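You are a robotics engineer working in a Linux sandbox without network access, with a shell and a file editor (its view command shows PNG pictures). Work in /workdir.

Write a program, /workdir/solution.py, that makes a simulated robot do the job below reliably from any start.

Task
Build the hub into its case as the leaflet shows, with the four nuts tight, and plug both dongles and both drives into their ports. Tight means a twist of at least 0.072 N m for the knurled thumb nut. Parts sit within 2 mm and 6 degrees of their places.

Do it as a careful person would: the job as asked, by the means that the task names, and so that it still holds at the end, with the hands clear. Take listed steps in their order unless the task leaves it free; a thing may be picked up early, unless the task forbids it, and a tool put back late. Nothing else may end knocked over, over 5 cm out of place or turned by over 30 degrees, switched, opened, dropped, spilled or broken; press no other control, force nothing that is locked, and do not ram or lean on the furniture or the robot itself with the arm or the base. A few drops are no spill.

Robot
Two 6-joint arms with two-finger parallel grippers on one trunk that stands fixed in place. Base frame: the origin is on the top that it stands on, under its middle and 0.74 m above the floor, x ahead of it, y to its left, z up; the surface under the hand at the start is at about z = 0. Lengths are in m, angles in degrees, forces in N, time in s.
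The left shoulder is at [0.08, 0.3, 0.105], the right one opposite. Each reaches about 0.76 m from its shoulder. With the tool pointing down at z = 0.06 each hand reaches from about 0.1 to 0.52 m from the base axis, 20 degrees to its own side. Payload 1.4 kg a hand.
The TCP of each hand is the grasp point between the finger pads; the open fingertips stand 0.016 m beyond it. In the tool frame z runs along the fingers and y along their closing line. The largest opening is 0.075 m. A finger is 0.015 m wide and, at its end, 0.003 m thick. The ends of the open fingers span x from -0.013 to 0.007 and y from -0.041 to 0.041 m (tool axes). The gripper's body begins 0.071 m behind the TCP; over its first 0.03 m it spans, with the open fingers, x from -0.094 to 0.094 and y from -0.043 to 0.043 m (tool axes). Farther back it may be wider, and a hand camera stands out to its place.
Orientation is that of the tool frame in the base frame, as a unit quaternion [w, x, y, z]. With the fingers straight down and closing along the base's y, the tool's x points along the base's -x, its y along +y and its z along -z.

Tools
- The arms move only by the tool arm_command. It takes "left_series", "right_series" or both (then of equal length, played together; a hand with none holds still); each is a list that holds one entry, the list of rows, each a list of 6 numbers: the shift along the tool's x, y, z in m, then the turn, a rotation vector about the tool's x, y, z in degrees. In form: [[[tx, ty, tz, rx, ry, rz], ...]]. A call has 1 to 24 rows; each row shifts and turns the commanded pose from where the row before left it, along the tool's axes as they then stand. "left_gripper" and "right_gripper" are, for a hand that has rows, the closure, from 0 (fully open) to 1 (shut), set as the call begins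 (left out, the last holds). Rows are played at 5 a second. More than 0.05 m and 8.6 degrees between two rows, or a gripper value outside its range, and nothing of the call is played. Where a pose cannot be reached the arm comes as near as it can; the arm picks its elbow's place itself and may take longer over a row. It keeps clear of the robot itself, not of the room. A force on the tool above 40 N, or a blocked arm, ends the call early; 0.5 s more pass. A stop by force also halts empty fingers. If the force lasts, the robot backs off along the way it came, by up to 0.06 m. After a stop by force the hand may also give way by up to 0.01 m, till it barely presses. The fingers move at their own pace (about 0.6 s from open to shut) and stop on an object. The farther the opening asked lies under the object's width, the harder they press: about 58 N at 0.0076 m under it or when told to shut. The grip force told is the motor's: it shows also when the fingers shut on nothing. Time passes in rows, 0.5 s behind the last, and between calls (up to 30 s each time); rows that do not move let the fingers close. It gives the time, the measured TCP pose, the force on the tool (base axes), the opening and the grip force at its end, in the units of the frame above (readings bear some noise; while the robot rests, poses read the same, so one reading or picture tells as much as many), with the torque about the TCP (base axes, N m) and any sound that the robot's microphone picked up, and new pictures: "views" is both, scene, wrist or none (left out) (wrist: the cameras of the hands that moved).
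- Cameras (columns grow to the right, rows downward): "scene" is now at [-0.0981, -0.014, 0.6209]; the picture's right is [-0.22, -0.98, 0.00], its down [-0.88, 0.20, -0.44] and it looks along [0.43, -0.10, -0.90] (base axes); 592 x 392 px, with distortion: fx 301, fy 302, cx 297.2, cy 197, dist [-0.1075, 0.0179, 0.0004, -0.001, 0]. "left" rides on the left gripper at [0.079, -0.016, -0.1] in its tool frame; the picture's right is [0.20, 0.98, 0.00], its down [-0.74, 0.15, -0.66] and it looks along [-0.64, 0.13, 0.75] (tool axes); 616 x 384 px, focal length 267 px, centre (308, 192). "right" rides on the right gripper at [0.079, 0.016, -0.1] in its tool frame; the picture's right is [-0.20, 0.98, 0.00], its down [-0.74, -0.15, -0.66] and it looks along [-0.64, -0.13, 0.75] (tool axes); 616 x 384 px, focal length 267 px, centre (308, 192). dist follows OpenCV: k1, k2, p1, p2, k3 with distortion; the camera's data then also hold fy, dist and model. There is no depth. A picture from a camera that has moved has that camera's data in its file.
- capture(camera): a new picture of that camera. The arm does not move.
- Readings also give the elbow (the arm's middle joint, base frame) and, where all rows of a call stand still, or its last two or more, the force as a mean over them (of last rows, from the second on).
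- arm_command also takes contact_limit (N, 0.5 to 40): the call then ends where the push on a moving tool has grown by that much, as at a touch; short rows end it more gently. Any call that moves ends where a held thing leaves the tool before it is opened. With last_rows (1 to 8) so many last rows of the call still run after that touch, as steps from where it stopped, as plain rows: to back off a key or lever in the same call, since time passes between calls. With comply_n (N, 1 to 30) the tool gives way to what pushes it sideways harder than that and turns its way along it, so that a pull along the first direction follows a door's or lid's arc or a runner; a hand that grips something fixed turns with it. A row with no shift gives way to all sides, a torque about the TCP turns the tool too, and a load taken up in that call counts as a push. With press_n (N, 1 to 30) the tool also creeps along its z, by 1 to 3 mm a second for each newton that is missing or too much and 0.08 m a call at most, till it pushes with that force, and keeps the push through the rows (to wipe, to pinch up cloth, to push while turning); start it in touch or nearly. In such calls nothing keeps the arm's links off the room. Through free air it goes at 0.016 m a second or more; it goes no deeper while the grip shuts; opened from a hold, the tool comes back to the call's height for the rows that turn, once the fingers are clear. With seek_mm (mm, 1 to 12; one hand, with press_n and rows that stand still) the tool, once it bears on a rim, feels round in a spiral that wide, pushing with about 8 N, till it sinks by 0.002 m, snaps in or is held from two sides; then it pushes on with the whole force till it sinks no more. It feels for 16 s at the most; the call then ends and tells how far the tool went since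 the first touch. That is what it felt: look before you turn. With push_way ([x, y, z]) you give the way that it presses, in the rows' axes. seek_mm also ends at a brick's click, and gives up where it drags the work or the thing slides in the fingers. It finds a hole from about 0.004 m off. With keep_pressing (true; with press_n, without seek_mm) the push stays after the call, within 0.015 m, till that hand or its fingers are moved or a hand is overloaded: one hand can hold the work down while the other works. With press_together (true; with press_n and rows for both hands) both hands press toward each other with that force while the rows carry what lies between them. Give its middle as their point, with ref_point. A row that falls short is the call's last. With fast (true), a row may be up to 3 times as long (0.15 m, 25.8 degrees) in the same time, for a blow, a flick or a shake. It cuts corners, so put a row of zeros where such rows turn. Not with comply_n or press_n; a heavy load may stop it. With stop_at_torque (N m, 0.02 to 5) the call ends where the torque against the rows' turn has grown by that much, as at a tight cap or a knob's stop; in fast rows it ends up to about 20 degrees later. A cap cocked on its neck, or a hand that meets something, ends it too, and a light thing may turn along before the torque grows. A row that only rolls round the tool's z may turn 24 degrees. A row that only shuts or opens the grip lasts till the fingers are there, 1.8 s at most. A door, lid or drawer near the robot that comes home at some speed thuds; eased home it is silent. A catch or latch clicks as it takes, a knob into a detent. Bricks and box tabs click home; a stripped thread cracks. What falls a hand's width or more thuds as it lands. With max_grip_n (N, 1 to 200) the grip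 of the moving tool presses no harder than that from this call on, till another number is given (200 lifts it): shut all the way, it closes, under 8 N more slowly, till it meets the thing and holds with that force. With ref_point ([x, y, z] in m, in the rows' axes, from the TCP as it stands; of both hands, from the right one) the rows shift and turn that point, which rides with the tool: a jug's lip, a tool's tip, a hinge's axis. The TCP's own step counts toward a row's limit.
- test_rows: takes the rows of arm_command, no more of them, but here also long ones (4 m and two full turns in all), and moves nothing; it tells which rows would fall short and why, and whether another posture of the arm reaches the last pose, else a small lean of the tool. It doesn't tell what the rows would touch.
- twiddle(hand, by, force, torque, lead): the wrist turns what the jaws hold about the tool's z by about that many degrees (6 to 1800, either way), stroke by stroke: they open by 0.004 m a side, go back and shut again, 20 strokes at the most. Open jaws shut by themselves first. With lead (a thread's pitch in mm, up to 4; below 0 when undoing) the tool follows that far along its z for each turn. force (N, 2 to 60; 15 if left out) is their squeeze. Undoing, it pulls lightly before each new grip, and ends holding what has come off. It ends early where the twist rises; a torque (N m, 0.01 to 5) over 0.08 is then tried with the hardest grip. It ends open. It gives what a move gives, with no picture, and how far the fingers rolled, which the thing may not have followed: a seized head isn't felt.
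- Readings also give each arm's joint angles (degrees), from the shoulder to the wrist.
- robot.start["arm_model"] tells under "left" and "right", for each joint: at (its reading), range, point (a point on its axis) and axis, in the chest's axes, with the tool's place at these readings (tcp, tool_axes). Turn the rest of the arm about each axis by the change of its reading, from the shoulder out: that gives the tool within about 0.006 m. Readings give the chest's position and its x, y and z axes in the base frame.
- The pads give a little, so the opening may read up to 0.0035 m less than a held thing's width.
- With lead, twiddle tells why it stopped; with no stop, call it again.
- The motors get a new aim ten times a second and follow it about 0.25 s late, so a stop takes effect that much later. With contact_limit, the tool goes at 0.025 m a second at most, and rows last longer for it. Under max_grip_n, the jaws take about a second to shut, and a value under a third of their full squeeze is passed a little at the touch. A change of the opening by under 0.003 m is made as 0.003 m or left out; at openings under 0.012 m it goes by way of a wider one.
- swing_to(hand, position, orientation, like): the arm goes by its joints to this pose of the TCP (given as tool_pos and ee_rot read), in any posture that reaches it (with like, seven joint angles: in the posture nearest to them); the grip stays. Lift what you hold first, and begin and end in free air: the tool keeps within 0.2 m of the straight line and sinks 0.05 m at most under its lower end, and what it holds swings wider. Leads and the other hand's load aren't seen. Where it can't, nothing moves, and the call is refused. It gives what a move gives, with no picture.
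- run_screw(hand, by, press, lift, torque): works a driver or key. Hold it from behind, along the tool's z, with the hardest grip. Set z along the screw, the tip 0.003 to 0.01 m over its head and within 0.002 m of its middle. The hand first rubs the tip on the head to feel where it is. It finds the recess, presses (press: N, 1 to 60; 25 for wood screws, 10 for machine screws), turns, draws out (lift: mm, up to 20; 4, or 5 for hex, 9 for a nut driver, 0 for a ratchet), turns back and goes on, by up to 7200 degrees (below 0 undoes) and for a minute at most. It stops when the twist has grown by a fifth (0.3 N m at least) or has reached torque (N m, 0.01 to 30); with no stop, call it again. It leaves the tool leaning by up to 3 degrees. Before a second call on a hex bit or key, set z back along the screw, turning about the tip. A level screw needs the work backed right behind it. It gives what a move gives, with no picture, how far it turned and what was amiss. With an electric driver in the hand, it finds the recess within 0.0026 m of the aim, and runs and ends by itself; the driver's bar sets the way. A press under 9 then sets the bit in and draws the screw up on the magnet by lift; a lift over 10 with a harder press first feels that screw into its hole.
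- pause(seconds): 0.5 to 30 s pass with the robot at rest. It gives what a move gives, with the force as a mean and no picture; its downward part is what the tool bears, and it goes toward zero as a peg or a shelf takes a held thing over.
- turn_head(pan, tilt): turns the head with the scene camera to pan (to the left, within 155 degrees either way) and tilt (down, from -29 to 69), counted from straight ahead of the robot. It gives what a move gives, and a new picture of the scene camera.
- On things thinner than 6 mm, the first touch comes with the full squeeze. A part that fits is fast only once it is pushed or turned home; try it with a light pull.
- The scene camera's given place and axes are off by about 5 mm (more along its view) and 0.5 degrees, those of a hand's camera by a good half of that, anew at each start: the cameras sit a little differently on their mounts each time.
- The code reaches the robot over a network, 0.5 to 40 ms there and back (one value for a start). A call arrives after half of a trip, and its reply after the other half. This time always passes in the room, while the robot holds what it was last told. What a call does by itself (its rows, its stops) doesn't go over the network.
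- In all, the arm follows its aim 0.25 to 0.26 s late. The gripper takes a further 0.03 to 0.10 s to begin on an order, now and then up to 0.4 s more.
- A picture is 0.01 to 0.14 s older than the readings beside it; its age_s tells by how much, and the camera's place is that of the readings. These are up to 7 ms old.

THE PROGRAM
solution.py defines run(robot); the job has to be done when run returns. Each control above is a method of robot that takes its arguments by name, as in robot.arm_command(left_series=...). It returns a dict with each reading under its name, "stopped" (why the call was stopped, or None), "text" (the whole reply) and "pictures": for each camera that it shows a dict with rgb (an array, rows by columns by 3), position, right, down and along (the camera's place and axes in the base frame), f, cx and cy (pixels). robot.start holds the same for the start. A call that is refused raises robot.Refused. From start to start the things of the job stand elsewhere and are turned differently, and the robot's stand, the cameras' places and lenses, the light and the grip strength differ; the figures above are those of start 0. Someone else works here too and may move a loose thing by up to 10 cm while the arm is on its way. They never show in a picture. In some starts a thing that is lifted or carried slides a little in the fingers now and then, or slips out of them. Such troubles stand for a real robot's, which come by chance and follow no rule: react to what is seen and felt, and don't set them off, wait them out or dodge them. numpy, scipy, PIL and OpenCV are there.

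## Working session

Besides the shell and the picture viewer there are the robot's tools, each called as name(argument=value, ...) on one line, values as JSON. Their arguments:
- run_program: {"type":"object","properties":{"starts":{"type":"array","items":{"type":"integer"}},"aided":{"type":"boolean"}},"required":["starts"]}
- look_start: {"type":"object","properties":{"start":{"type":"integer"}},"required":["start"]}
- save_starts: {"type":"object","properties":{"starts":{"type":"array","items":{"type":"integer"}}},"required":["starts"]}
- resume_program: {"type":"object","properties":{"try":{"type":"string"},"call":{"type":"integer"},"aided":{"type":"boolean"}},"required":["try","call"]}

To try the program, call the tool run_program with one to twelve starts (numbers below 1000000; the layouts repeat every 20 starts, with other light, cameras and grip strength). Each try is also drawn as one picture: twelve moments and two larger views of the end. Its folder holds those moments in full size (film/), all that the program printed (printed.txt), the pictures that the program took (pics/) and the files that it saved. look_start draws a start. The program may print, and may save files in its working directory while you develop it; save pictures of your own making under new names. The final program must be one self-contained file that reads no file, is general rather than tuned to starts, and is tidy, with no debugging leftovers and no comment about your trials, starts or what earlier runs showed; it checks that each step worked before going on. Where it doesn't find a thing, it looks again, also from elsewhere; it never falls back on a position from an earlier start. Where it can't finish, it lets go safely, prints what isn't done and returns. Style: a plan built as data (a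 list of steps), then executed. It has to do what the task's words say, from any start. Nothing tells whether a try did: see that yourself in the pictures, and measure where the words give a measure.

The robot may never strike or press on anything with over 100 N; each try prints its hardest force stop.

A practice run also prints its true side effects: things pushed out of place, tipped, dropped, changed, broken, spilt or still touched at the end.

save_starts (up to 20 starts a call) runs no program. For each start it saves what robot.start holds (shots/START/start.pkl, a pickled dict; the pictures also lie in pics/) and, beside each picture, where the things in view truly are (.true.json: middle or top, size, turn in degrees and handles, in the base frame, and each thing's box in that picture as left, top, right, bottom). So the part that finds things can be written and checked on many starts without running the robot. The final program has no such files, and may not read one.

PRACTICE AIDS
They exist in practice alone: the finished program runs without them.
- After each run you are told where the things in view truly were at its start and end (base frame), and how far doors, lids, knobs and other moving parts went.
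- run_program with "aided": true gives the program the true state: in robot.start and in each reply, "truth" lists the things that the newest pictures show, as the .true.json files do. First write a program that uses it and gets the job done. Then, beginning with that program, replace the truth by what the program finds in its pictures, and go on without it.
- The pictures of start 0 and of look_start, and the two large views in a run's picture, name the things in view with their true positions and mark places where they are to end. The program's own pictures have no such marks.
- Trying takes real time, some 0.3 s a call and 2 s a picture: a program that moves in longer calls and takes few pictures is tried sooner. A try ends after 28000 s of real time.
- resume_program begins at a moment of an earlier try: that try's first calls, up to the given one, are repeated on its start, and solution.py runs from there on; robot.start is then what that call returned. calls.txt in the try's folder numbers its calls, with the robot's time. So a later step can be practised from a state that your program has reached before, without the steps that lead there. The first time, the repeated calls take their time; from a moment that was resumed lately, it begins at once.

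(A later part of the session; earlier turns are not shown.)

```bash
cd /workdir && ls && ls src dev && wc -l src/*.py && cat dev/build.sh && cat src/00_head.py src/10_solids.py src/20_kit.py
```

```text
__pycache__
dev
old
pics
runs
shots
solution.py
src
start0
dev:
armfit.py
ba.py
base.py
bias.py
build.sh
calls.py
cap.py
colours.py
conf.py
crops.py
ed.py
edge.py
edge2.py
fake.py
g.sh
good.py
harness.py
held.py
ident.py
kin.py
kitfit.py
lay.py
lib.py
pk.py
pk2.py
pk3.py
plans.py
plugfit.py
push.py
rec.py
refit.py
resume.sh
sheet.py
standid.py
susp.py
tr.py
v.py
where.py
widen.py
x_app.py
x_capture.py
x_hook.py
x_pin.py
x_push.py
x_selfcol.py
x_stiff.py
x_survey.py
x_truthfind.py

src:
00_head.py
10_solids.py
20_kit.py
30_view.py
40_arm.py
50_bench.py
60_moves.py
65_find.py
70_skills.py
90_run.py
   92 src/00_head.py
   72 src/10_solids.py
  104 src/20_kit.py
  238 src/30_view.py
  303 src/40_arm.py
  200 src/50_bench.py
  168 src/60_moves.py
  159 src/65_find.py
  400 src/70_skills.py
   31 src/90_run.py
 1767 total
#!/bin/bash
# dev/build.sh [final | extra dev files ...]
cd /workdir
if [ "$1" = final ]; then cat src/*.py > solution.py; else cat src/*.py dev/harness.py "$@" > solution.py; fi
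python -m py_compile solution.py && wc -l solution.py
import contextlib
import copy
import functools
import itertools

import cv2
import numpy as np
from scipy.spatial import ConvexHull
from scipy.spatial.transform import Rotation

# Lengths are in mm and angles in degrees, except in the calls to the robot. The world frame lies on the
# table under the middle of the kit's board, with x away from the robot, y to the left and z up.


class Trouble(Exception):
    """A step did not go as planned."""


# ---------------------------------------------------------------- poses

UP = np.array([0.0, 0.0, 1.0])
SIGNS = (-1, 1)


def frame(rot=np.eye(3), pos=(0, 0, 0)):
    """A pose as a 4 x 4 matrix; like most helpers here it also works on stacks."""
    pose = np.zeros(np.broadcast_shapes(np.shape(rot)[:-2], np.shape(pos)[:-1]) + (4, 4))
    pose[..., :3, :3], pose[..., :3, 3], pose[..., 3, 3] = rot, pos, 1
    return pose


def triple(x, y, z):
    return np.stack(np.broadcast_arrays(x, y, z), -1).astype(float)


def turn(vector):
    vector = np.array(vector, float)
    return Rotation.from_rotvec(vector.reshape(-1, 3), degrees=True).as_matrix().reshape(vector.shape + (3,))


def shift(x=0.0, y=0.0, z=0.0):
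    return frame(pos=triple(x, y, z))


def spin(x=0.0, y=0.0, z=0.0):
    return frame(turn(triple(x, y, z)))


def inv(pose):
    back = np.swapaxes(pose[..., :3, :3], -1, -2)
    return frame(back, -(back @ pose[..., :3, 3:])[..., 0])


def apply(pose, points):
    """The points as the pose places them (for a stack of poses: one set for each)."""
    points = np.asarray(points, float)
    return points @ np.swapaxes(pose[..., :3, :3], -1, -2) + (pose[..., :3, 3] if points.ndim == 1 else pose[..., None, :3, 3])


def twist(change):
    """The pose for three shifts and a rotation vector."""
    change = np.asarray(change, float)
    return frame(turn(change[..., 3:]), change[..., :3])


def twist_of(pose):
    return np.concatenate([pose[..., :3, 3], Rotation.from_matrix(pose[..., :3, :3]).as_rotvec(degrees=True)], -1)


def unit(vector):
    return vector / (np.linalg.norm(vector, axis=-1, keepdims=True) + 1e-12)


def heading(vector):
    return np.degrees(np.arctan2(vector[..., 1], vector[..., 0]))


def angle_about(axis, first, second):
    """The turn about the axis that brings the first vector nearest to the second."""
    level = (first * second).sum(-1) - (first * axis).sum(-1) * (second * axis).sum(-1)
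    return np.degrees(np.arctan2((np.cross(first, second) * axis).sum(-1), level))


def lean_of(pose):
    return np.degrees(np.arccos(np.clip(pose[..., 2, 2], -1, 1)))


def grid(*values):
    """Every combination of the values, as one flat array for each."""
    return [column.ravel() for column in np.meshgrid(*values, indexing='ij')]


# ---------------------------------------------------------------- shapes


class Solid:
    """A convex piece of one colour. A piece that is not `sharp` only hides others and takes up room."""

    def __init__(self, points, colour, top=None, bottom=None, sharp=True):
        points = np.asarray(points, float)
        hull = ConvexHull(points)
        planes, face = np.unique(np.round(hull.equations, 6) + 0.0, axis=0, return_inverse=True)
        self.points, self.planes, self.sharp = points[hull.vertices], planes, sharp
        self.colours = np.tile(np.array(colour, float), (len(planes), 1))
        for way, paint in ((1, top), (-1, bottom)):
            if paint is not None:
                self.colours[way * planes[:, 2] > 0.99] = paint
        edges = np.array([(*np.delete(hull.simplices[i], k), face[i], face[j])
                          for i, beside in enumerate(hull.neighbors) for k, j in enumerate(beside) if face[i] < face[j]])
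        self.ends, self.sides = points[edges[:, :2]], edges[:, 2:]
        self.painted = np.any(self.colours[self.sides[:, 0]] != self.colours[self.sides[:, 1]], axis=1)

    def cast(self, origin, rays):
        """Depth at which each ray enters (inf for a miss), and the colour there."""
        height = self.planes[:, :3] @ origin + self.planes[:, 3]
        slope = rays @ self.planes[:, :3].T
        slope[slope == 0] = 1e-12
        depth = -height / slope
        enter = np.where(slope < 0, depth, -np.inf)
        face, near = enter.argmax(1), enter.max(1)
        far = np.where(slope > 0, depth, np.inf).min(1)
        return np.where((near < far) & (near > 0), near, np.inf), self.colours[face]

    def moved(self, pose):
        other = copy.copy(self)
        other.points, other.ends, other.planes = apply(pose, self.points), apply(pose, self.ends), self.planes @ inv(pose)
        return other

    def dotted(self, spacing):
        """Points along all edges."""
        points = np.vstack([np.linspace(a, b, int(np.linalg.norm(b - a) / spacing) + 2) for a, b in self.ends])
        return points[np.unique(np.round(points / spacing * 2), axis=0, return_index=True)[1]]


def prism(outline, low, high, colour, **style):
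    return Solid([(x, y, z) for x, y in outline for z in (low, high)], colour, **style)


def box(xs, ys, zs, colour, **style):
    return Solid(list(itertools.product(xs, ys, zs)), colour, **style)


def soft_box(xs, ys, zs, radius, colour):
    """A box whose edges are rounded off."""
    corners, middle = np.array(list(itertools.product(xs, ys, zs)), float), np.mean([xs, ys, zs], 1)
    return Solid([corner + np.sign(middle - corner) * 0.62 * radius * inset for corner in corners for inset in 1 - np.eye(3)], colour)


def ring(radius, x=0.0, y=0.0, count=24):
    angles = np.arange(count) * 2 * np.pi / count
    return np.c_[x + radius * np.cos(angles), y + radius * np.sin(angles)]


def rounded(half, radius):
    return np.vstack([ring(radius, x, y, 16) for x, y in itertools.product((radius - half, half - radius), repeat=2)])


class Body:
    """Solids that move together, with their pose in the world or, if `held`, in the tool frame."""

    def __init__(self, solids, pose=np.eye(4), held=False):
        self.solids, self.pose, self.held = solids, pose, held


# ---------------------------------------------------------------- the kit

GREEN, WOOD, TABLE, WHITE = (88, 128, 100), (140, 105, 65), (165, 155, 138), (165, 165, 158)
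BLACK, AMBER, STEEL, GLASS = (44, 44, 48), (165, 124, 45), (160, 160, 160), (78, 112, 132)
RED, BLUE, BRASS, IVORY = (158, 66, 55), (48, 82, 140), (170, 130, 45), (225, 222, 205)
QUADRANTS = list(itertools.product(SIGNS, SIGNS))
BOARD = np.array([150.0, 220.0])    # half its size
MAT = 10.2                          # height of its top
CASE = shift(-10, 0, 31.5)          # the middle of the case bottom's top face, in its nest
POSTS = [(23.4 * a, 23.4 * b) for a, b in QUADRANTS]
POST_TIP = 28.5                     # over the case bottom


class Kind:
    """A sort of part: its shape about the point where it is gripped, and how it may be gripped.

    `widths` are its sizes along the axes on which the fingers may close. The fingertips go `depth` under that point,
    and the jaws are told to close to `squeeze` under its width. `rests` are the leans of its z axis at which it stays.
    Some of its `core` has to come between the fingers.
    """

    def __init__(self, name, colour, solids, widths, depth, squeeze, rests=(0,)):
        self.name, self.colour, self.widths, self.depth, self.squeeze = name, colour, widths, depth, squeeze
        self.solids = self.dim = self.shaded = self.lying = solids  # as it looks upright, under the hand, in it, and on its side
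        self.points = np.vstack([solid.dotted(5) for solid in solids] + [solid.points for solid in solids])
        self.radius, self.core = np.linalg.norm(self.points, axis=1).max(), self.points
        self.rests, self.heights = np.array(rests), -apply(spin(x=rests), self.points)[..., 2].min(1)
        self.is_round, self.flips, self.front = len(rests) > 1, len(rests) == 2, None


def tube(name, length, sections, dark, light, depth, squeeze, rests):
    """A round part with a bore, from sections of (radius, bottom, top)."""
    def solids(side, end):
        return ([prism(ring(radius), low, high, side, top=end, bottom=end) for radius, low, high in sections]
                + [prism(ring(1.5, count=12), -length / 2 - 0.05, length / 2 + 0.05, np.multiply(end, 0.35))])
    kind = Kind(name, light, solids(dark, light), {0: 2 * sections[0][0], 2: length}, depth, squeeze, rests)
    kind.dim, kind.shaded, kind.lying = solids(dark, dark), solids(dark, np.multiply(light, 0.45)), solids(light, dark)
    kind.core = np.outer(np.linspace(-length / 2, length / 2, 13), UP)
    return kind


def plug(name, length, width, colour):
    """A USB plug along x with a label on its back, gripped 8 mm from its rear end."""
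    front = length - 8
    solids = [soft_box((-8, front), (-width / 2, width / 2), (-3.5, 3.5), 1.5, colour),
              box((-4, -0.6), (-2.6, 2.6), (3.45, 3.55), STEEL), box((front, front + 12), (-6, 6), (2.05, 2.25), STEEL),
              box((front, front + 11.9), (-5.9, 5.9), (-2.25, 2.05), STEEL, sharp=False)]
    kind = Kind(name, colour, solids, {1: width}, 3.5, 9)
    kind.front = front
    return kind


SHORT = tube('short spacer', 8, [(3.75, -4, 4)], (112, 46, 38), RED, 2.0, 5, (0, 90))
LONG = tube('long spacer', 12, [(3.75, -6, 6)], (140, 143, 125), IVORY, 0.0, 5, (0, 90))
NUT = tube('nut', 9, [(6, -1.5, 4.5), (4, -4.5, -1.5)], (120, 95, 28), BRASS, 2.0, 4, (0, 56.3, 90, 180))
HUB = Kind('hub', AMBER,
           [prism(rounded(27, 2.5), -0.8, 0.8, AMBER), box((-27, -18), (-4, 4), (0.8, 4.8), AMBER, top=STEEL, sharp=False),
            box((-20, 20), (-12, 12), (0.8, 6), AMBER, sharp=False)]
           + [box((11.85 * a - 6.8, 11.85 * a + 6.8), (13 * b, 27 * b), (0.8, 6.5), AMBER, top=STEEL) for a, b in QUADRANTS],
           {0: 54, 1: 54}, 4.5, 4)
COVER = Kind('cover', GLASS, [prism(rounded(29, 3), -1.5, 1.5, GLASS)], {0: 58, 1: 58}, 4.5, 4)
DONGLE = plug('dongle', 20, 14.8, BLACK)
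RED_DRIVE = plug('red drive', 44, 15.9, RED)
BLUE_DRIVE = plug('blue drive', 44, 15.9, BLUE)

# The parts for which the board has a stand, and how they lie there.
PEGS = list(itertools.product((-115, -72), (-141, -105, 105, 141)))
STANDS = ([(SHORT, shift(x, y, 19)) for x, y in PEGS[:4]]
          + [(HUB, shift(0, 135, 24.8)), (COVER, shift(0, -135, 25.5))]
          + [(kind, shift(82 - kind.front, y, 22.5))
             for kind, y in ((DONGLE, 110), (DONGLE, -110), (BLUE_DRIVE, 155), (RED_DRIVE, -155))])
SPARE_STANDS = [(LONG, shift(x, y, 21)) for x, y in PEGS[4:]]


class Part(Body):
    def __init__(self, kind, pose):
        super().__init__(kind.lying if abs(pose[2, 2]) < 0.3 else kind.solids, pose)
        self.kind = kind

    def hold(self, pose):
        self.pose, self.held, self.solids = pose, True, self.kind.shaded


def make_board():
    """The board with its nest, pegs and stands; first the slab, whose edge is bevelled."""
    slab = [(a * (BOARD[0] - inset), b * (BOARD[1] - inset), z) for a, b in QUADRANTS for inset, z in ((2.5, MAT - 0.05), (0, 7), (0, 0))]
    solids = [Solid(slab, WOOD, sharp=False), box((-147.5, 147.5), (-217.4, 217.4), (MAT - 0.05, MAT), GREEN),
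              box((-45.8, 25.8), (-35.8, 35.8), (MAT, 25.9), WHITE),
              box((-16.7, 16.7), (118.3, 151.7), (MAT, 24), WHITE), box((-16.7, 16.7), (-151, -119), (MAT, 24), WHITE)]
    for a, b in QUADRANTS:
        solids.append(box((-10 + 18.3 * a, -10 + 35.8 * a), (31.6 * b, 35.8 * b), (25.9, 29.8), WHITE))
        solids.append(box((-10 + 31.6 * a, -10 + 35.8 * a), (18.3 * b, 31.3 * b), (25.9, 29.8), WHITE))
    solids += [prism(ring(3.3, x, y, 16), MAT, 15, WHITE) for x, y in PEGS]
    for b in SIGNS:
        solids += [box((x, 80.8), (b * y - 4.9, b * y + 4.9), (MAT, 19), WHITE) for x, y in ((39.2, 155), (63.4, 110))]
    return Body(solids)


def make_case():
    posts = [Solid([(*point, z) for radius, z in ((1.5, 0), (1.5, POST_TIP - 2), (0.5, POST_TIP)) for point in ring(radius, x, y, 12)],
                   (130, 135, 130), sharp=False) for x, y in POSTS]
    return Body([prism(rounded(31, 3), -5.5, 0, BLACK)] + posts, CASE)
```

```bash
cd /workdir && cat src/40_arm.py
```

```text
# ---------------------------------------------------------------- the arms

FINGER = np.array([[5.51, -0.05, 14.74], [5.84, 2.75, 15.34], [-5.05, 0, 14.92], [-4, 2, 13.5], [7.37, 0.04, 0.27],
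                   [6.07, 7.63, -12.47], [-27.69, 0.68, -9.97], [-23.23, 1.76, -9.16], [-17.54, 0, 1.23],
                   [7.09, 2.94, -48.03], [6.24, 23.02, -49.59], [-62.79, 2.95, -49.22], [-62, 10, -50]])
TIP = np.array([0, 0, 15.2])        # the point between the fingertips
OPEN = 75.0
LEEWAY = 1.5                        # kept from the joints' limits
FINGERS = {s: [Solid(FINGER[:9] * (1, s, 1), BLACK), Solid(FINGER[[4, 5, 6, 7, 9, 10, 11, 12]] * (1, s, 1), BLACK),
               box((-60, 9), (-12 * s, 28 * s), (-80, -46), BLACK, sharp=False)] for s in SIGNS}
FINGER_POINTS = np.vstack([FINGERS[1][0].dotted(2), FINGERS[1][1].dotted(5)])
PALM_POINTS = np.vstack([triple(*grid(np.linspace(-94, 94, 20), np.linspace(-43, 43, 10), -71)),
                         triple(*grid((-94, 104), np.linspace(-43, 43, 6), (-85, -100, -125))),
                         [(x, y, z) for x, y in ring(60, count=12) for z in (-130, -165, -200)]])
BULGES = np.array([(-30, 0, -80, 147), (60, 0, -100, 109), (-60, 0, 20, 147)])     # points on the hand, and the room they need


def fingers(width):
    return [Body(FINGERS[s], shift(y=s * width / 2), held=True) for s in SIGNS]


def hand_points(width):
    """Points on the hand in the tool frame, to check where it has room."""
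    finger = FINGER_POINTS + (0, width / 2, 0)
    return np.vstack([finger, finger * (1, -1, 1), PALM_POINTS])


def attitude(yaw, tilt):
    """The tool's turn with level jaws: its camera looks along `yaw`, and its fingers lean that way by `tilt`."""
    return spin(z=yaw) @ spin(y=180 - np.asarray(tilt))


class Chain:
    """An arm's six joints as the robot describes them, in its base frame."""

    def __init__(self, start, side):
        model, chest = start['arm_model'][side], np.array(start['chest position'])
        self.real = np.flatnonzero(np.any(model['axis'], axis=1))
        self.at, self.range, points, axes = (np.array(model[key], float)[self.real] for key in ('at', 'range', 'point', 'axis'))
        self.points, self.axes = 1000 * (points + chest), unit(axes)
        self.tool = frame(Rotation.from_matrix(np.transpose(model['tool_axes'])).as_matrix(), 1000 * (model['tcp'] + chest))
        self.wrist = self.points[5] + self.axes[5] * ((self.points[4] - self.points[5]) @ self.axes[5])
        self.screws = np.zeros((6, 4, 4))
        self.screws[:, :3, :3] = np.cross(np.eye(3), self.axes[:, None])
        self.screws[:, :3, 3] = np.cross(self.points, self.axes)

    def joint(self, index, change):
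        change, screw = np.radians(change)[..., None, None], self.screws[index]
        return np.eye(4) + np.sin(change) * screw + (1 - np.cos(change)) * (screw @ screw)

    def links(self, joints):
        return list(itertools.accumulate((self.joint(k, joints[..., k] - self.at[k]) for k in range(6)), np.matmul))

    def pose(self, joints):
        return self.links(joints)[5] @ self.tool

    def solve(self, poses):
        """The joint angles for tool poses, elbow up. Beyond its reach the elbow's angle runs out of range."""
        (foot, shoulder, elbow, cuff), (upright, across, _, _, side, roll) = self.points[:4], self.axes
        moved = poses @ inv(self.tool)
        swing = angle_about(upright, self.wrist - foot, apply(moved, self.wrist) - foot)
        moved = self.joint(0, -swing) @ moved
        pointing = moved[..., :3, :3] @ roll
        way = np.sign(across @ np.cross(side, roll))
        wave = way * np.degrees(np.arcsin(np.clip(pointing @ across, -1, 1)) - np.arcsin(roll @ across))
        waved = self.joint(4, wave)[..., :3, :3]
        pitch = angle_about(across, waved @ roll, pointing)
        pitched = self.joint(3, pitch)[..., :3, :3]
        rolled = angle_about(roll, side, np.swapaxes(pitched @ waved, -1, -2) @ moved[..., :3, :3] @ side)
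        span = apply(moved, self.wrist) - pitched @ (self.wrist - cuff) - shoulder
        upper, fore = elbow - shoulder, cuff - elbow
        cosine = ((span ** 2).sum(-1) - upper @ upper - fore @ fore) / (2 * np.sqrt((upper @ upper) * (fore @ fore)))
        bend = np.degrees(np.arccos(np.clip(cosine, -1, 1))) - angle_about(across, upper, fore)
        lift = angle_about(across, upper + self.joint(2, bend)[..., :3, :3] @ fore, span)
        return self.at + np.stack([swing, lift, bend - 100 * np.maximum(cosine - 1, 0), pitch - lift - bend, wave, rolled], -1)

    def torques(self, joints, force):
        """The torques (N m) on the joints from the arm's own weight, and from a force on the fingertips."""
        links = self.links(joints)
        points = np.array([apply(link, point) for link, point in zip(links, self.points)])
        axes = np.array([link[:3, :3] @ axis for link, axis in zip(links, self.axes)])
        centres = np.vstack([(points[:4] + points[1:5]) / 2, points[5], apply(links[5] @ self.tool, (10, 0, -95))])
        carried = np.triu(np.tile((0, 1.5, 1.0, 0.47, 0.4, 0.75), (6, 1)))
        levers = np.array([carried @ centres - carried.sum(1)[:, None] * points, apply(links[5] @ self.tool, TIP) - points])
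        return (np.cross(levers, np.array([-9.81 * UP, force])[:, None]) * axes).sum(-1) / 1000


class Arm:
    """An arm whose true pose is kept from its readings and from errors that are learnt from its pictures."""

    # The errors: pose of the foot, joint offsets, sag for each N m, pose of the tool, and passing joint errors.
    FOOT, OFFSET, SAG, TOOL, PASSING = slice(0, 6), slice(6, 12), slice(12, 18), slice(18, 24), slice(24, 30)
    USUAL = np.r_[0, 0, 0, 0, -0.8, 0, np.zeros(6), 0, 0.05, 0, 0.45, 0.6, 0, np.zeros(12)]
    SPREAD = np.r_[12, 12, 6, 0.6, 0.6, 1, 1, 1.2, 1, 3, 2.5, 4, 0, 0.05, 0.08, 0.15, 0.2, 0,
                   0.7, 0.7, 0.7, 0.2, 0.2, 0.2, 0.06, 0.03, 0.03, 0.05, 0.05, 0.05]
    PLAY = np.array([0.12, 0, 0, 0, 0.05, 0.04])
    GIVE = np.degrees(1 / np.array([80, 80, 80, 10, 10, 10]))   # of each joint's motor, for each N m
    PICTURE_NOISE = np.diag([0.15, 0.15, 0.15, 0.05, 0.05, 0.05]) ** 2

    def __init__(self, robot, side, base):
        self.robot, self.side, self.base = robot, side, base
        self.sign = 1 if side == 'left' else -1
        self.chain = Chain(robot.start, side)
        self.errors, self.doubt = self.USUAL.copy(), np.diag(self.SPREAD ** 2)
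        self.joints, self.slack = self.chain.at, np.zeros(6)
        self.mate, self.load, self.parked, self.asked_width, self.heard = None, None, False, OPEN, ''
        self.take(robot.start)
        self.restart()
        self.mount = inv(self.read) @ View(robot.start['pictures'][side]).given

    def take(self, reply):
        w, x, y, z = reply[f'{self.side}_ee_rot']
        self.read = frame(Rotation.from_quat([x, y, z, w]).as_matrix(), 1000 * np.array(reply[f'{self.side}_tool_pos']))
        self.width, self.squeeze = 1000 * reply[f'{self.side}_grip_width'], reply[f'{self.side}_finger_force']
        self.force, self.torque = (self.base[:3, :3] @ reply[f'{self.side}_wrist_{name}'] for name in ('force', 'torque'))
        joints = self.chain.solve(self.read)
        change, self.joints = joints - self.joints, joints
        self.slack = np.clip(self.slack - change, -self.PLAY, self.PLAY)
        kept = np.ones(len(self.errors))
        kept[self.PASSING] = np.exp(-np.abs(change) / 0.5)
        self.errors = self.errors * kept
        self.doubt = self.doubt * np.outer(kept, kept) + np.diag((1 - kept ** 2) * self.SPREAD ** 2)
        return reply

    def torques(self, joints):
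        return self.chain.torques(joints, -self.push @ self.base[:3, :3])

    def misreading(self, joints, errors):
        """The true pose is the first of these poses, times the read one, times the second."""
        bent = joints + self.slack + errors[..., self.OFFSET] + errors[..., self.PASSING] + errors[..., self.SAG] * self.torques(joints).sum(0)
        foot = frame(pos=self.chain.points[0])
        return (self.base @ foot @ twist(errors[..., self.FOOT]) @ inv(foot),
                inv(self.chain.pose(joints)) @ self.chain.pose(bent) @ twist(errors[..., self.TOOL]))

    @property
    def pose(self):
        before, after = self.misreading(self.joints, self.errors)
        return before @ self.read @ after

    @property
    def foot(self):
        return apply(self.base, self.chain.points[0])

    def command_for(self, pose):
        """What to ask of the robot so that the tool comes to this pose and exerts its `push` there."""
        joints = self.joints_for(pose)
        for _ in range(2):
            before, after = self.misreading(joints, self.errors)
            reading = inv(before) @ pose @ inv(after)
            joints = self.chain.solve(reading)
        return self.chain.pose(joints - self.GIVE * self.torques(joints)[1])

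    def joints_for(self, poses):
        before, _ = self.misreading(self.joints, self.errors)
        bent = self.errors[self.OFFSET] + self.errors[self.SAG] * self.torques(self.joints).sum(0)
        return self.chain.solve(inv(before) @ poses @ inv(twist(self.errors[self.TOOL]))) - bent

    def between(self, goal, shares):
        """Poses on the way to the goal: the fingertips go round the arm's foot, and the hand turns as the joints would turn it."""
        ends = np.array([self.pose, goal])
        first, last = self.joints_for(ends)
        turned = self.chain.pose(first + np.outer(shares, last - first))
        fixes = twist_of(inv(self.base @ turned[[0, -1]]) @ ends)
        turned = self.base @ turned @ twist(fixes[0] + np.outer(shares, fixes[1] - fixes[0]))
        tips = apply(ends, TIP) - self.foot
        first, last = np.c_[heading(tips), np.linalg.norm(tips[:, :2], axis=1), tips[:, 2]]
        angles, radii, heights = (first + np.outer(shares, last - first)).T
        return frame(turned[:, :3, :3], self.foot + (spin(z=angles) @ shift(radii, 0, heights))[:, :3, 3]) @ frame(pos=-TIP)

    def eased(self, poses):
        """The poses, rolled back and leant outward about the fingertips as far as the arm needs to reach them."""
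        rolls, tips = self.joints_for(poses)[:, 5], apply(poses, TIP)
        excess = rolls - np.clip(rolls, *(self.chain.range[5] + (3, -3)))
        poses = poses @ spin(z=-excess * (self.chain.axes[5] @ self.chain.tool[:3, 2]))
        step = frame(turn(1.5 * unit(np.cross(tips - self.foot, UP))), tips) @ frame(pos=-tips)
        for _ in range(40):
            short = self.leeway(poses)[:, 2:4].min(1) < LEEWAY
            if not short.any():
                break
            poses[short] = step[short] @ poses[short]
        return poses

    def leeway(self, poses):
        """How far each joint stays from its limits at these poses and, last, the hand from its own shoulder and the other one."""
        joints = self.joints_for(poses)
        limits = np.minimum(joints - self.chain.range[:, 0] - (0, 0, 12, 0, 8, 2), self.chain.range[:, 1] - joints - (0, 0, 15, 0, 8, 2))
        away = apply(poses, BULGES[:, :3]) - self.foot
        away[..., 2] = np.maximum(away[..., 2] - 36, 0)
        apart = (apply(poses, np.outer((0, -130, -260), UP)) - self.mate.foot)[..., :2]
        return np.c_[limits, (np.linalg.norm(away, axis=-1) - BULGES[:, 3]).min(-1) / 2, (np.linalg.norm(apart, axis=-1).min(-1) - 135) / 10]

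    def camera_spread(self):
        """How far the camera may be off (the root of its covariance), and how the errors go with that."""
        before, after = self.misreading(self.joints, self.errors + 0.01 * np.eye(len(self.errors)))
        slopes = twist_of(inv(self.pose @ self.mount) @ before @ self.read @ after @ self.mount) / 0.01
        spread = np.linalg.cholesky(slopes.T @ self.doubt @ slopes + self.PICTURE_NOISE)
        return spread, self.doubt @ slopes @ np.linalg.inv(spread).T

    def learn(self, fit):
        """Takes in a fit in which this arm's view was the first free thing."""
        gain = self.camera_spread()[1]
        self.errors = self.errors + gain @ fit.values[:6]
        self.doubt = self.doubt - gain @ (np.eye(6) - fit.covariance[:6, :6]) @ gain.T

    def unsettle(self, distance, strained=False):
        """Allows for the board having slid that far, and for the arm being bent by a push."""
        self.doubt[self.FOOT, self.FOOT] += np.diag([distance, distance, 0, 0, 0, distance / 5]) ** 2
        self.doubt[self.PASSING, self.PASSING] += strained * np.diag([0.15, 0.15, 0.15, 0.4, 0.4, 0.4]) ** 2

    def capture(self):
        return View(self.robot.capture(camera=self.side)['pictures'][self.side], self.pose @ self.mount, self.mount)

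    def find_mount(self):
        """Finds where the camera sits on the hand from the outlines of the fingers at three openings."""
        backdrop = Body([box((-900, 100), (-900, 900), (60, 61), TABLE, sharp=False)])
        spread = (2, 2, 4, 0.2, 0.2, 0.2)
        for width, reaches in ((OPEN, (14, 9, 5, 3, 2)), (12, (4, 3, 2)), (40, (3, 2))):
            self.grip(width)
            view, pair = self.capture(), [Body(finger.solids, finger.pose) for finger in fingers(self.width)]
            view.pose = self.mount
            fit = Fit(view, pair + [backdrop], pair, {view: spread}, reaches, gap=2)
            self.mount, spread = view.pose, fit.roots[0] @ np.linalg.cholesky(fit.covariance)

    def play(self, rows, width=None):
        request = {f'{self.side}_series': [(np.array(rows) * (0.001, 0.001, 0.001, 1, 1, 1)).tolist()]}
        if width is not None:
            self.asked_width = float(np.clip(width, 0, OPEN))
            request[f'{self.side}_gripper'] = 1 - self.asked_width / OPEN
        reply = self.take(self.robot.arm_command(**request))
        self.heard += str(reply.get('heard', ''))
        for row in rows:
            self.command = self.command @ twist(row)
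        cut_short = reply['stopped'] or any('reach' in key or 'would meet' in key for key in reply)
        if cut_short:
            self.restart()
            self.mate.take(reply)
            if np.linalg.norm(self.mate.force) < 6:
                self.mate.restart()
        if self.has_lost_load:
            raise Trouble(f'the {self.load.kind.name} has slipped out of the fingers')
        if cut_short:
            raise Trouble(f'the {self.side} arm did not get through')

    @property
    def has_lost_load(self):
        return self.load is not None and self.squeeze < 2 and self.width < self.asked_width + 1.5

    def restart(self):
        """Counts further moves from where the hand is."""
        self.command, self.trim, self.push = self.read, np.zeros(3), np.zeros(3)

    def follow(self, poses, pace=25.0, width=None):
        """Moves through the poses, by `pace` in a row at most and in the steps of 0.1 mm that the robot takes."""
        rows, command = [], self.command
        for pose in poses:
            wanted = self.command_for(frame(pos=self.trim) @ pose)
            change = twist_of(inv(command) @ wanted)
            for left in range(int(max(np.linalg.norm(change[:3]) / pace, np.linalg.norm(change[3:]) / 8)) + 1, 0, -1):
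                rows.append(np.round(twist_of(inv(command) @ wanted) / left, 1))
                command = command @ twist(rows[-1])
        for first in range(0, len(rows), 24):
            self.play(rows[first:first + 24], width)

    def miss(self, goal):
        """How far the fingertips are from where the goal puts them."""
        return apply(goal, TIP) - apply(self.pose, TIP)

    def approach(self, goal, back, across=0.45, tries=4):
        """Comes to the goal from `back` till it ends in line with it: coming the same way, the joints lag the same."""
        way = unit(back)
        for gain in (0.9, 0.7, 0.5, 0.5, 0.5)[:tries]:
            self.follow([frame(pos=back) @ goal] * 2 + [goal] * 2, pace=2.5)
            miss = self.miss(goal)
            along = miss @ way
            if np.linalg.norm(miss - along * way) < across and abs(along) < 2:
                return
            miss, along = np.clip(miss, -3, 3), np.clip(along, -3, 3)
            self.trim = self.trim + gain * (miss - np.clip(along, -0.8, 0.8) * way)

    def settle(self, goal, within=0.7):
        """Goes to a pose nearby and shakes the friction out of the joints, so that the hand does not jump later."""
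        for _ in range(3):
            self.follow([goal, *shift(z=[2.6, -2.2, 1.8, -1.4, 1, -0.6, 0.3, 0]) @ goal], pace=5)
            miss = self.miss(goal)
            self.trim = self.trim + 0.8 * miss
            if np.linalg.norm(miss) < within:
                return

    def press(self, goal, force):
        """Makes for the goal, and pushes with the force (N, world axes) besides."""
        self.push = force
        self.follow([goal] * 2, pace=2.5)

    def relax(self):
        """Ends a push, if there is one."""
        if self.push.any():
            with contextlib.suppress(Trouble):
                self.press(self.pose, 0 * UP)

    def grip(self, width):
        self.play([np.zeros(6)], width)
```

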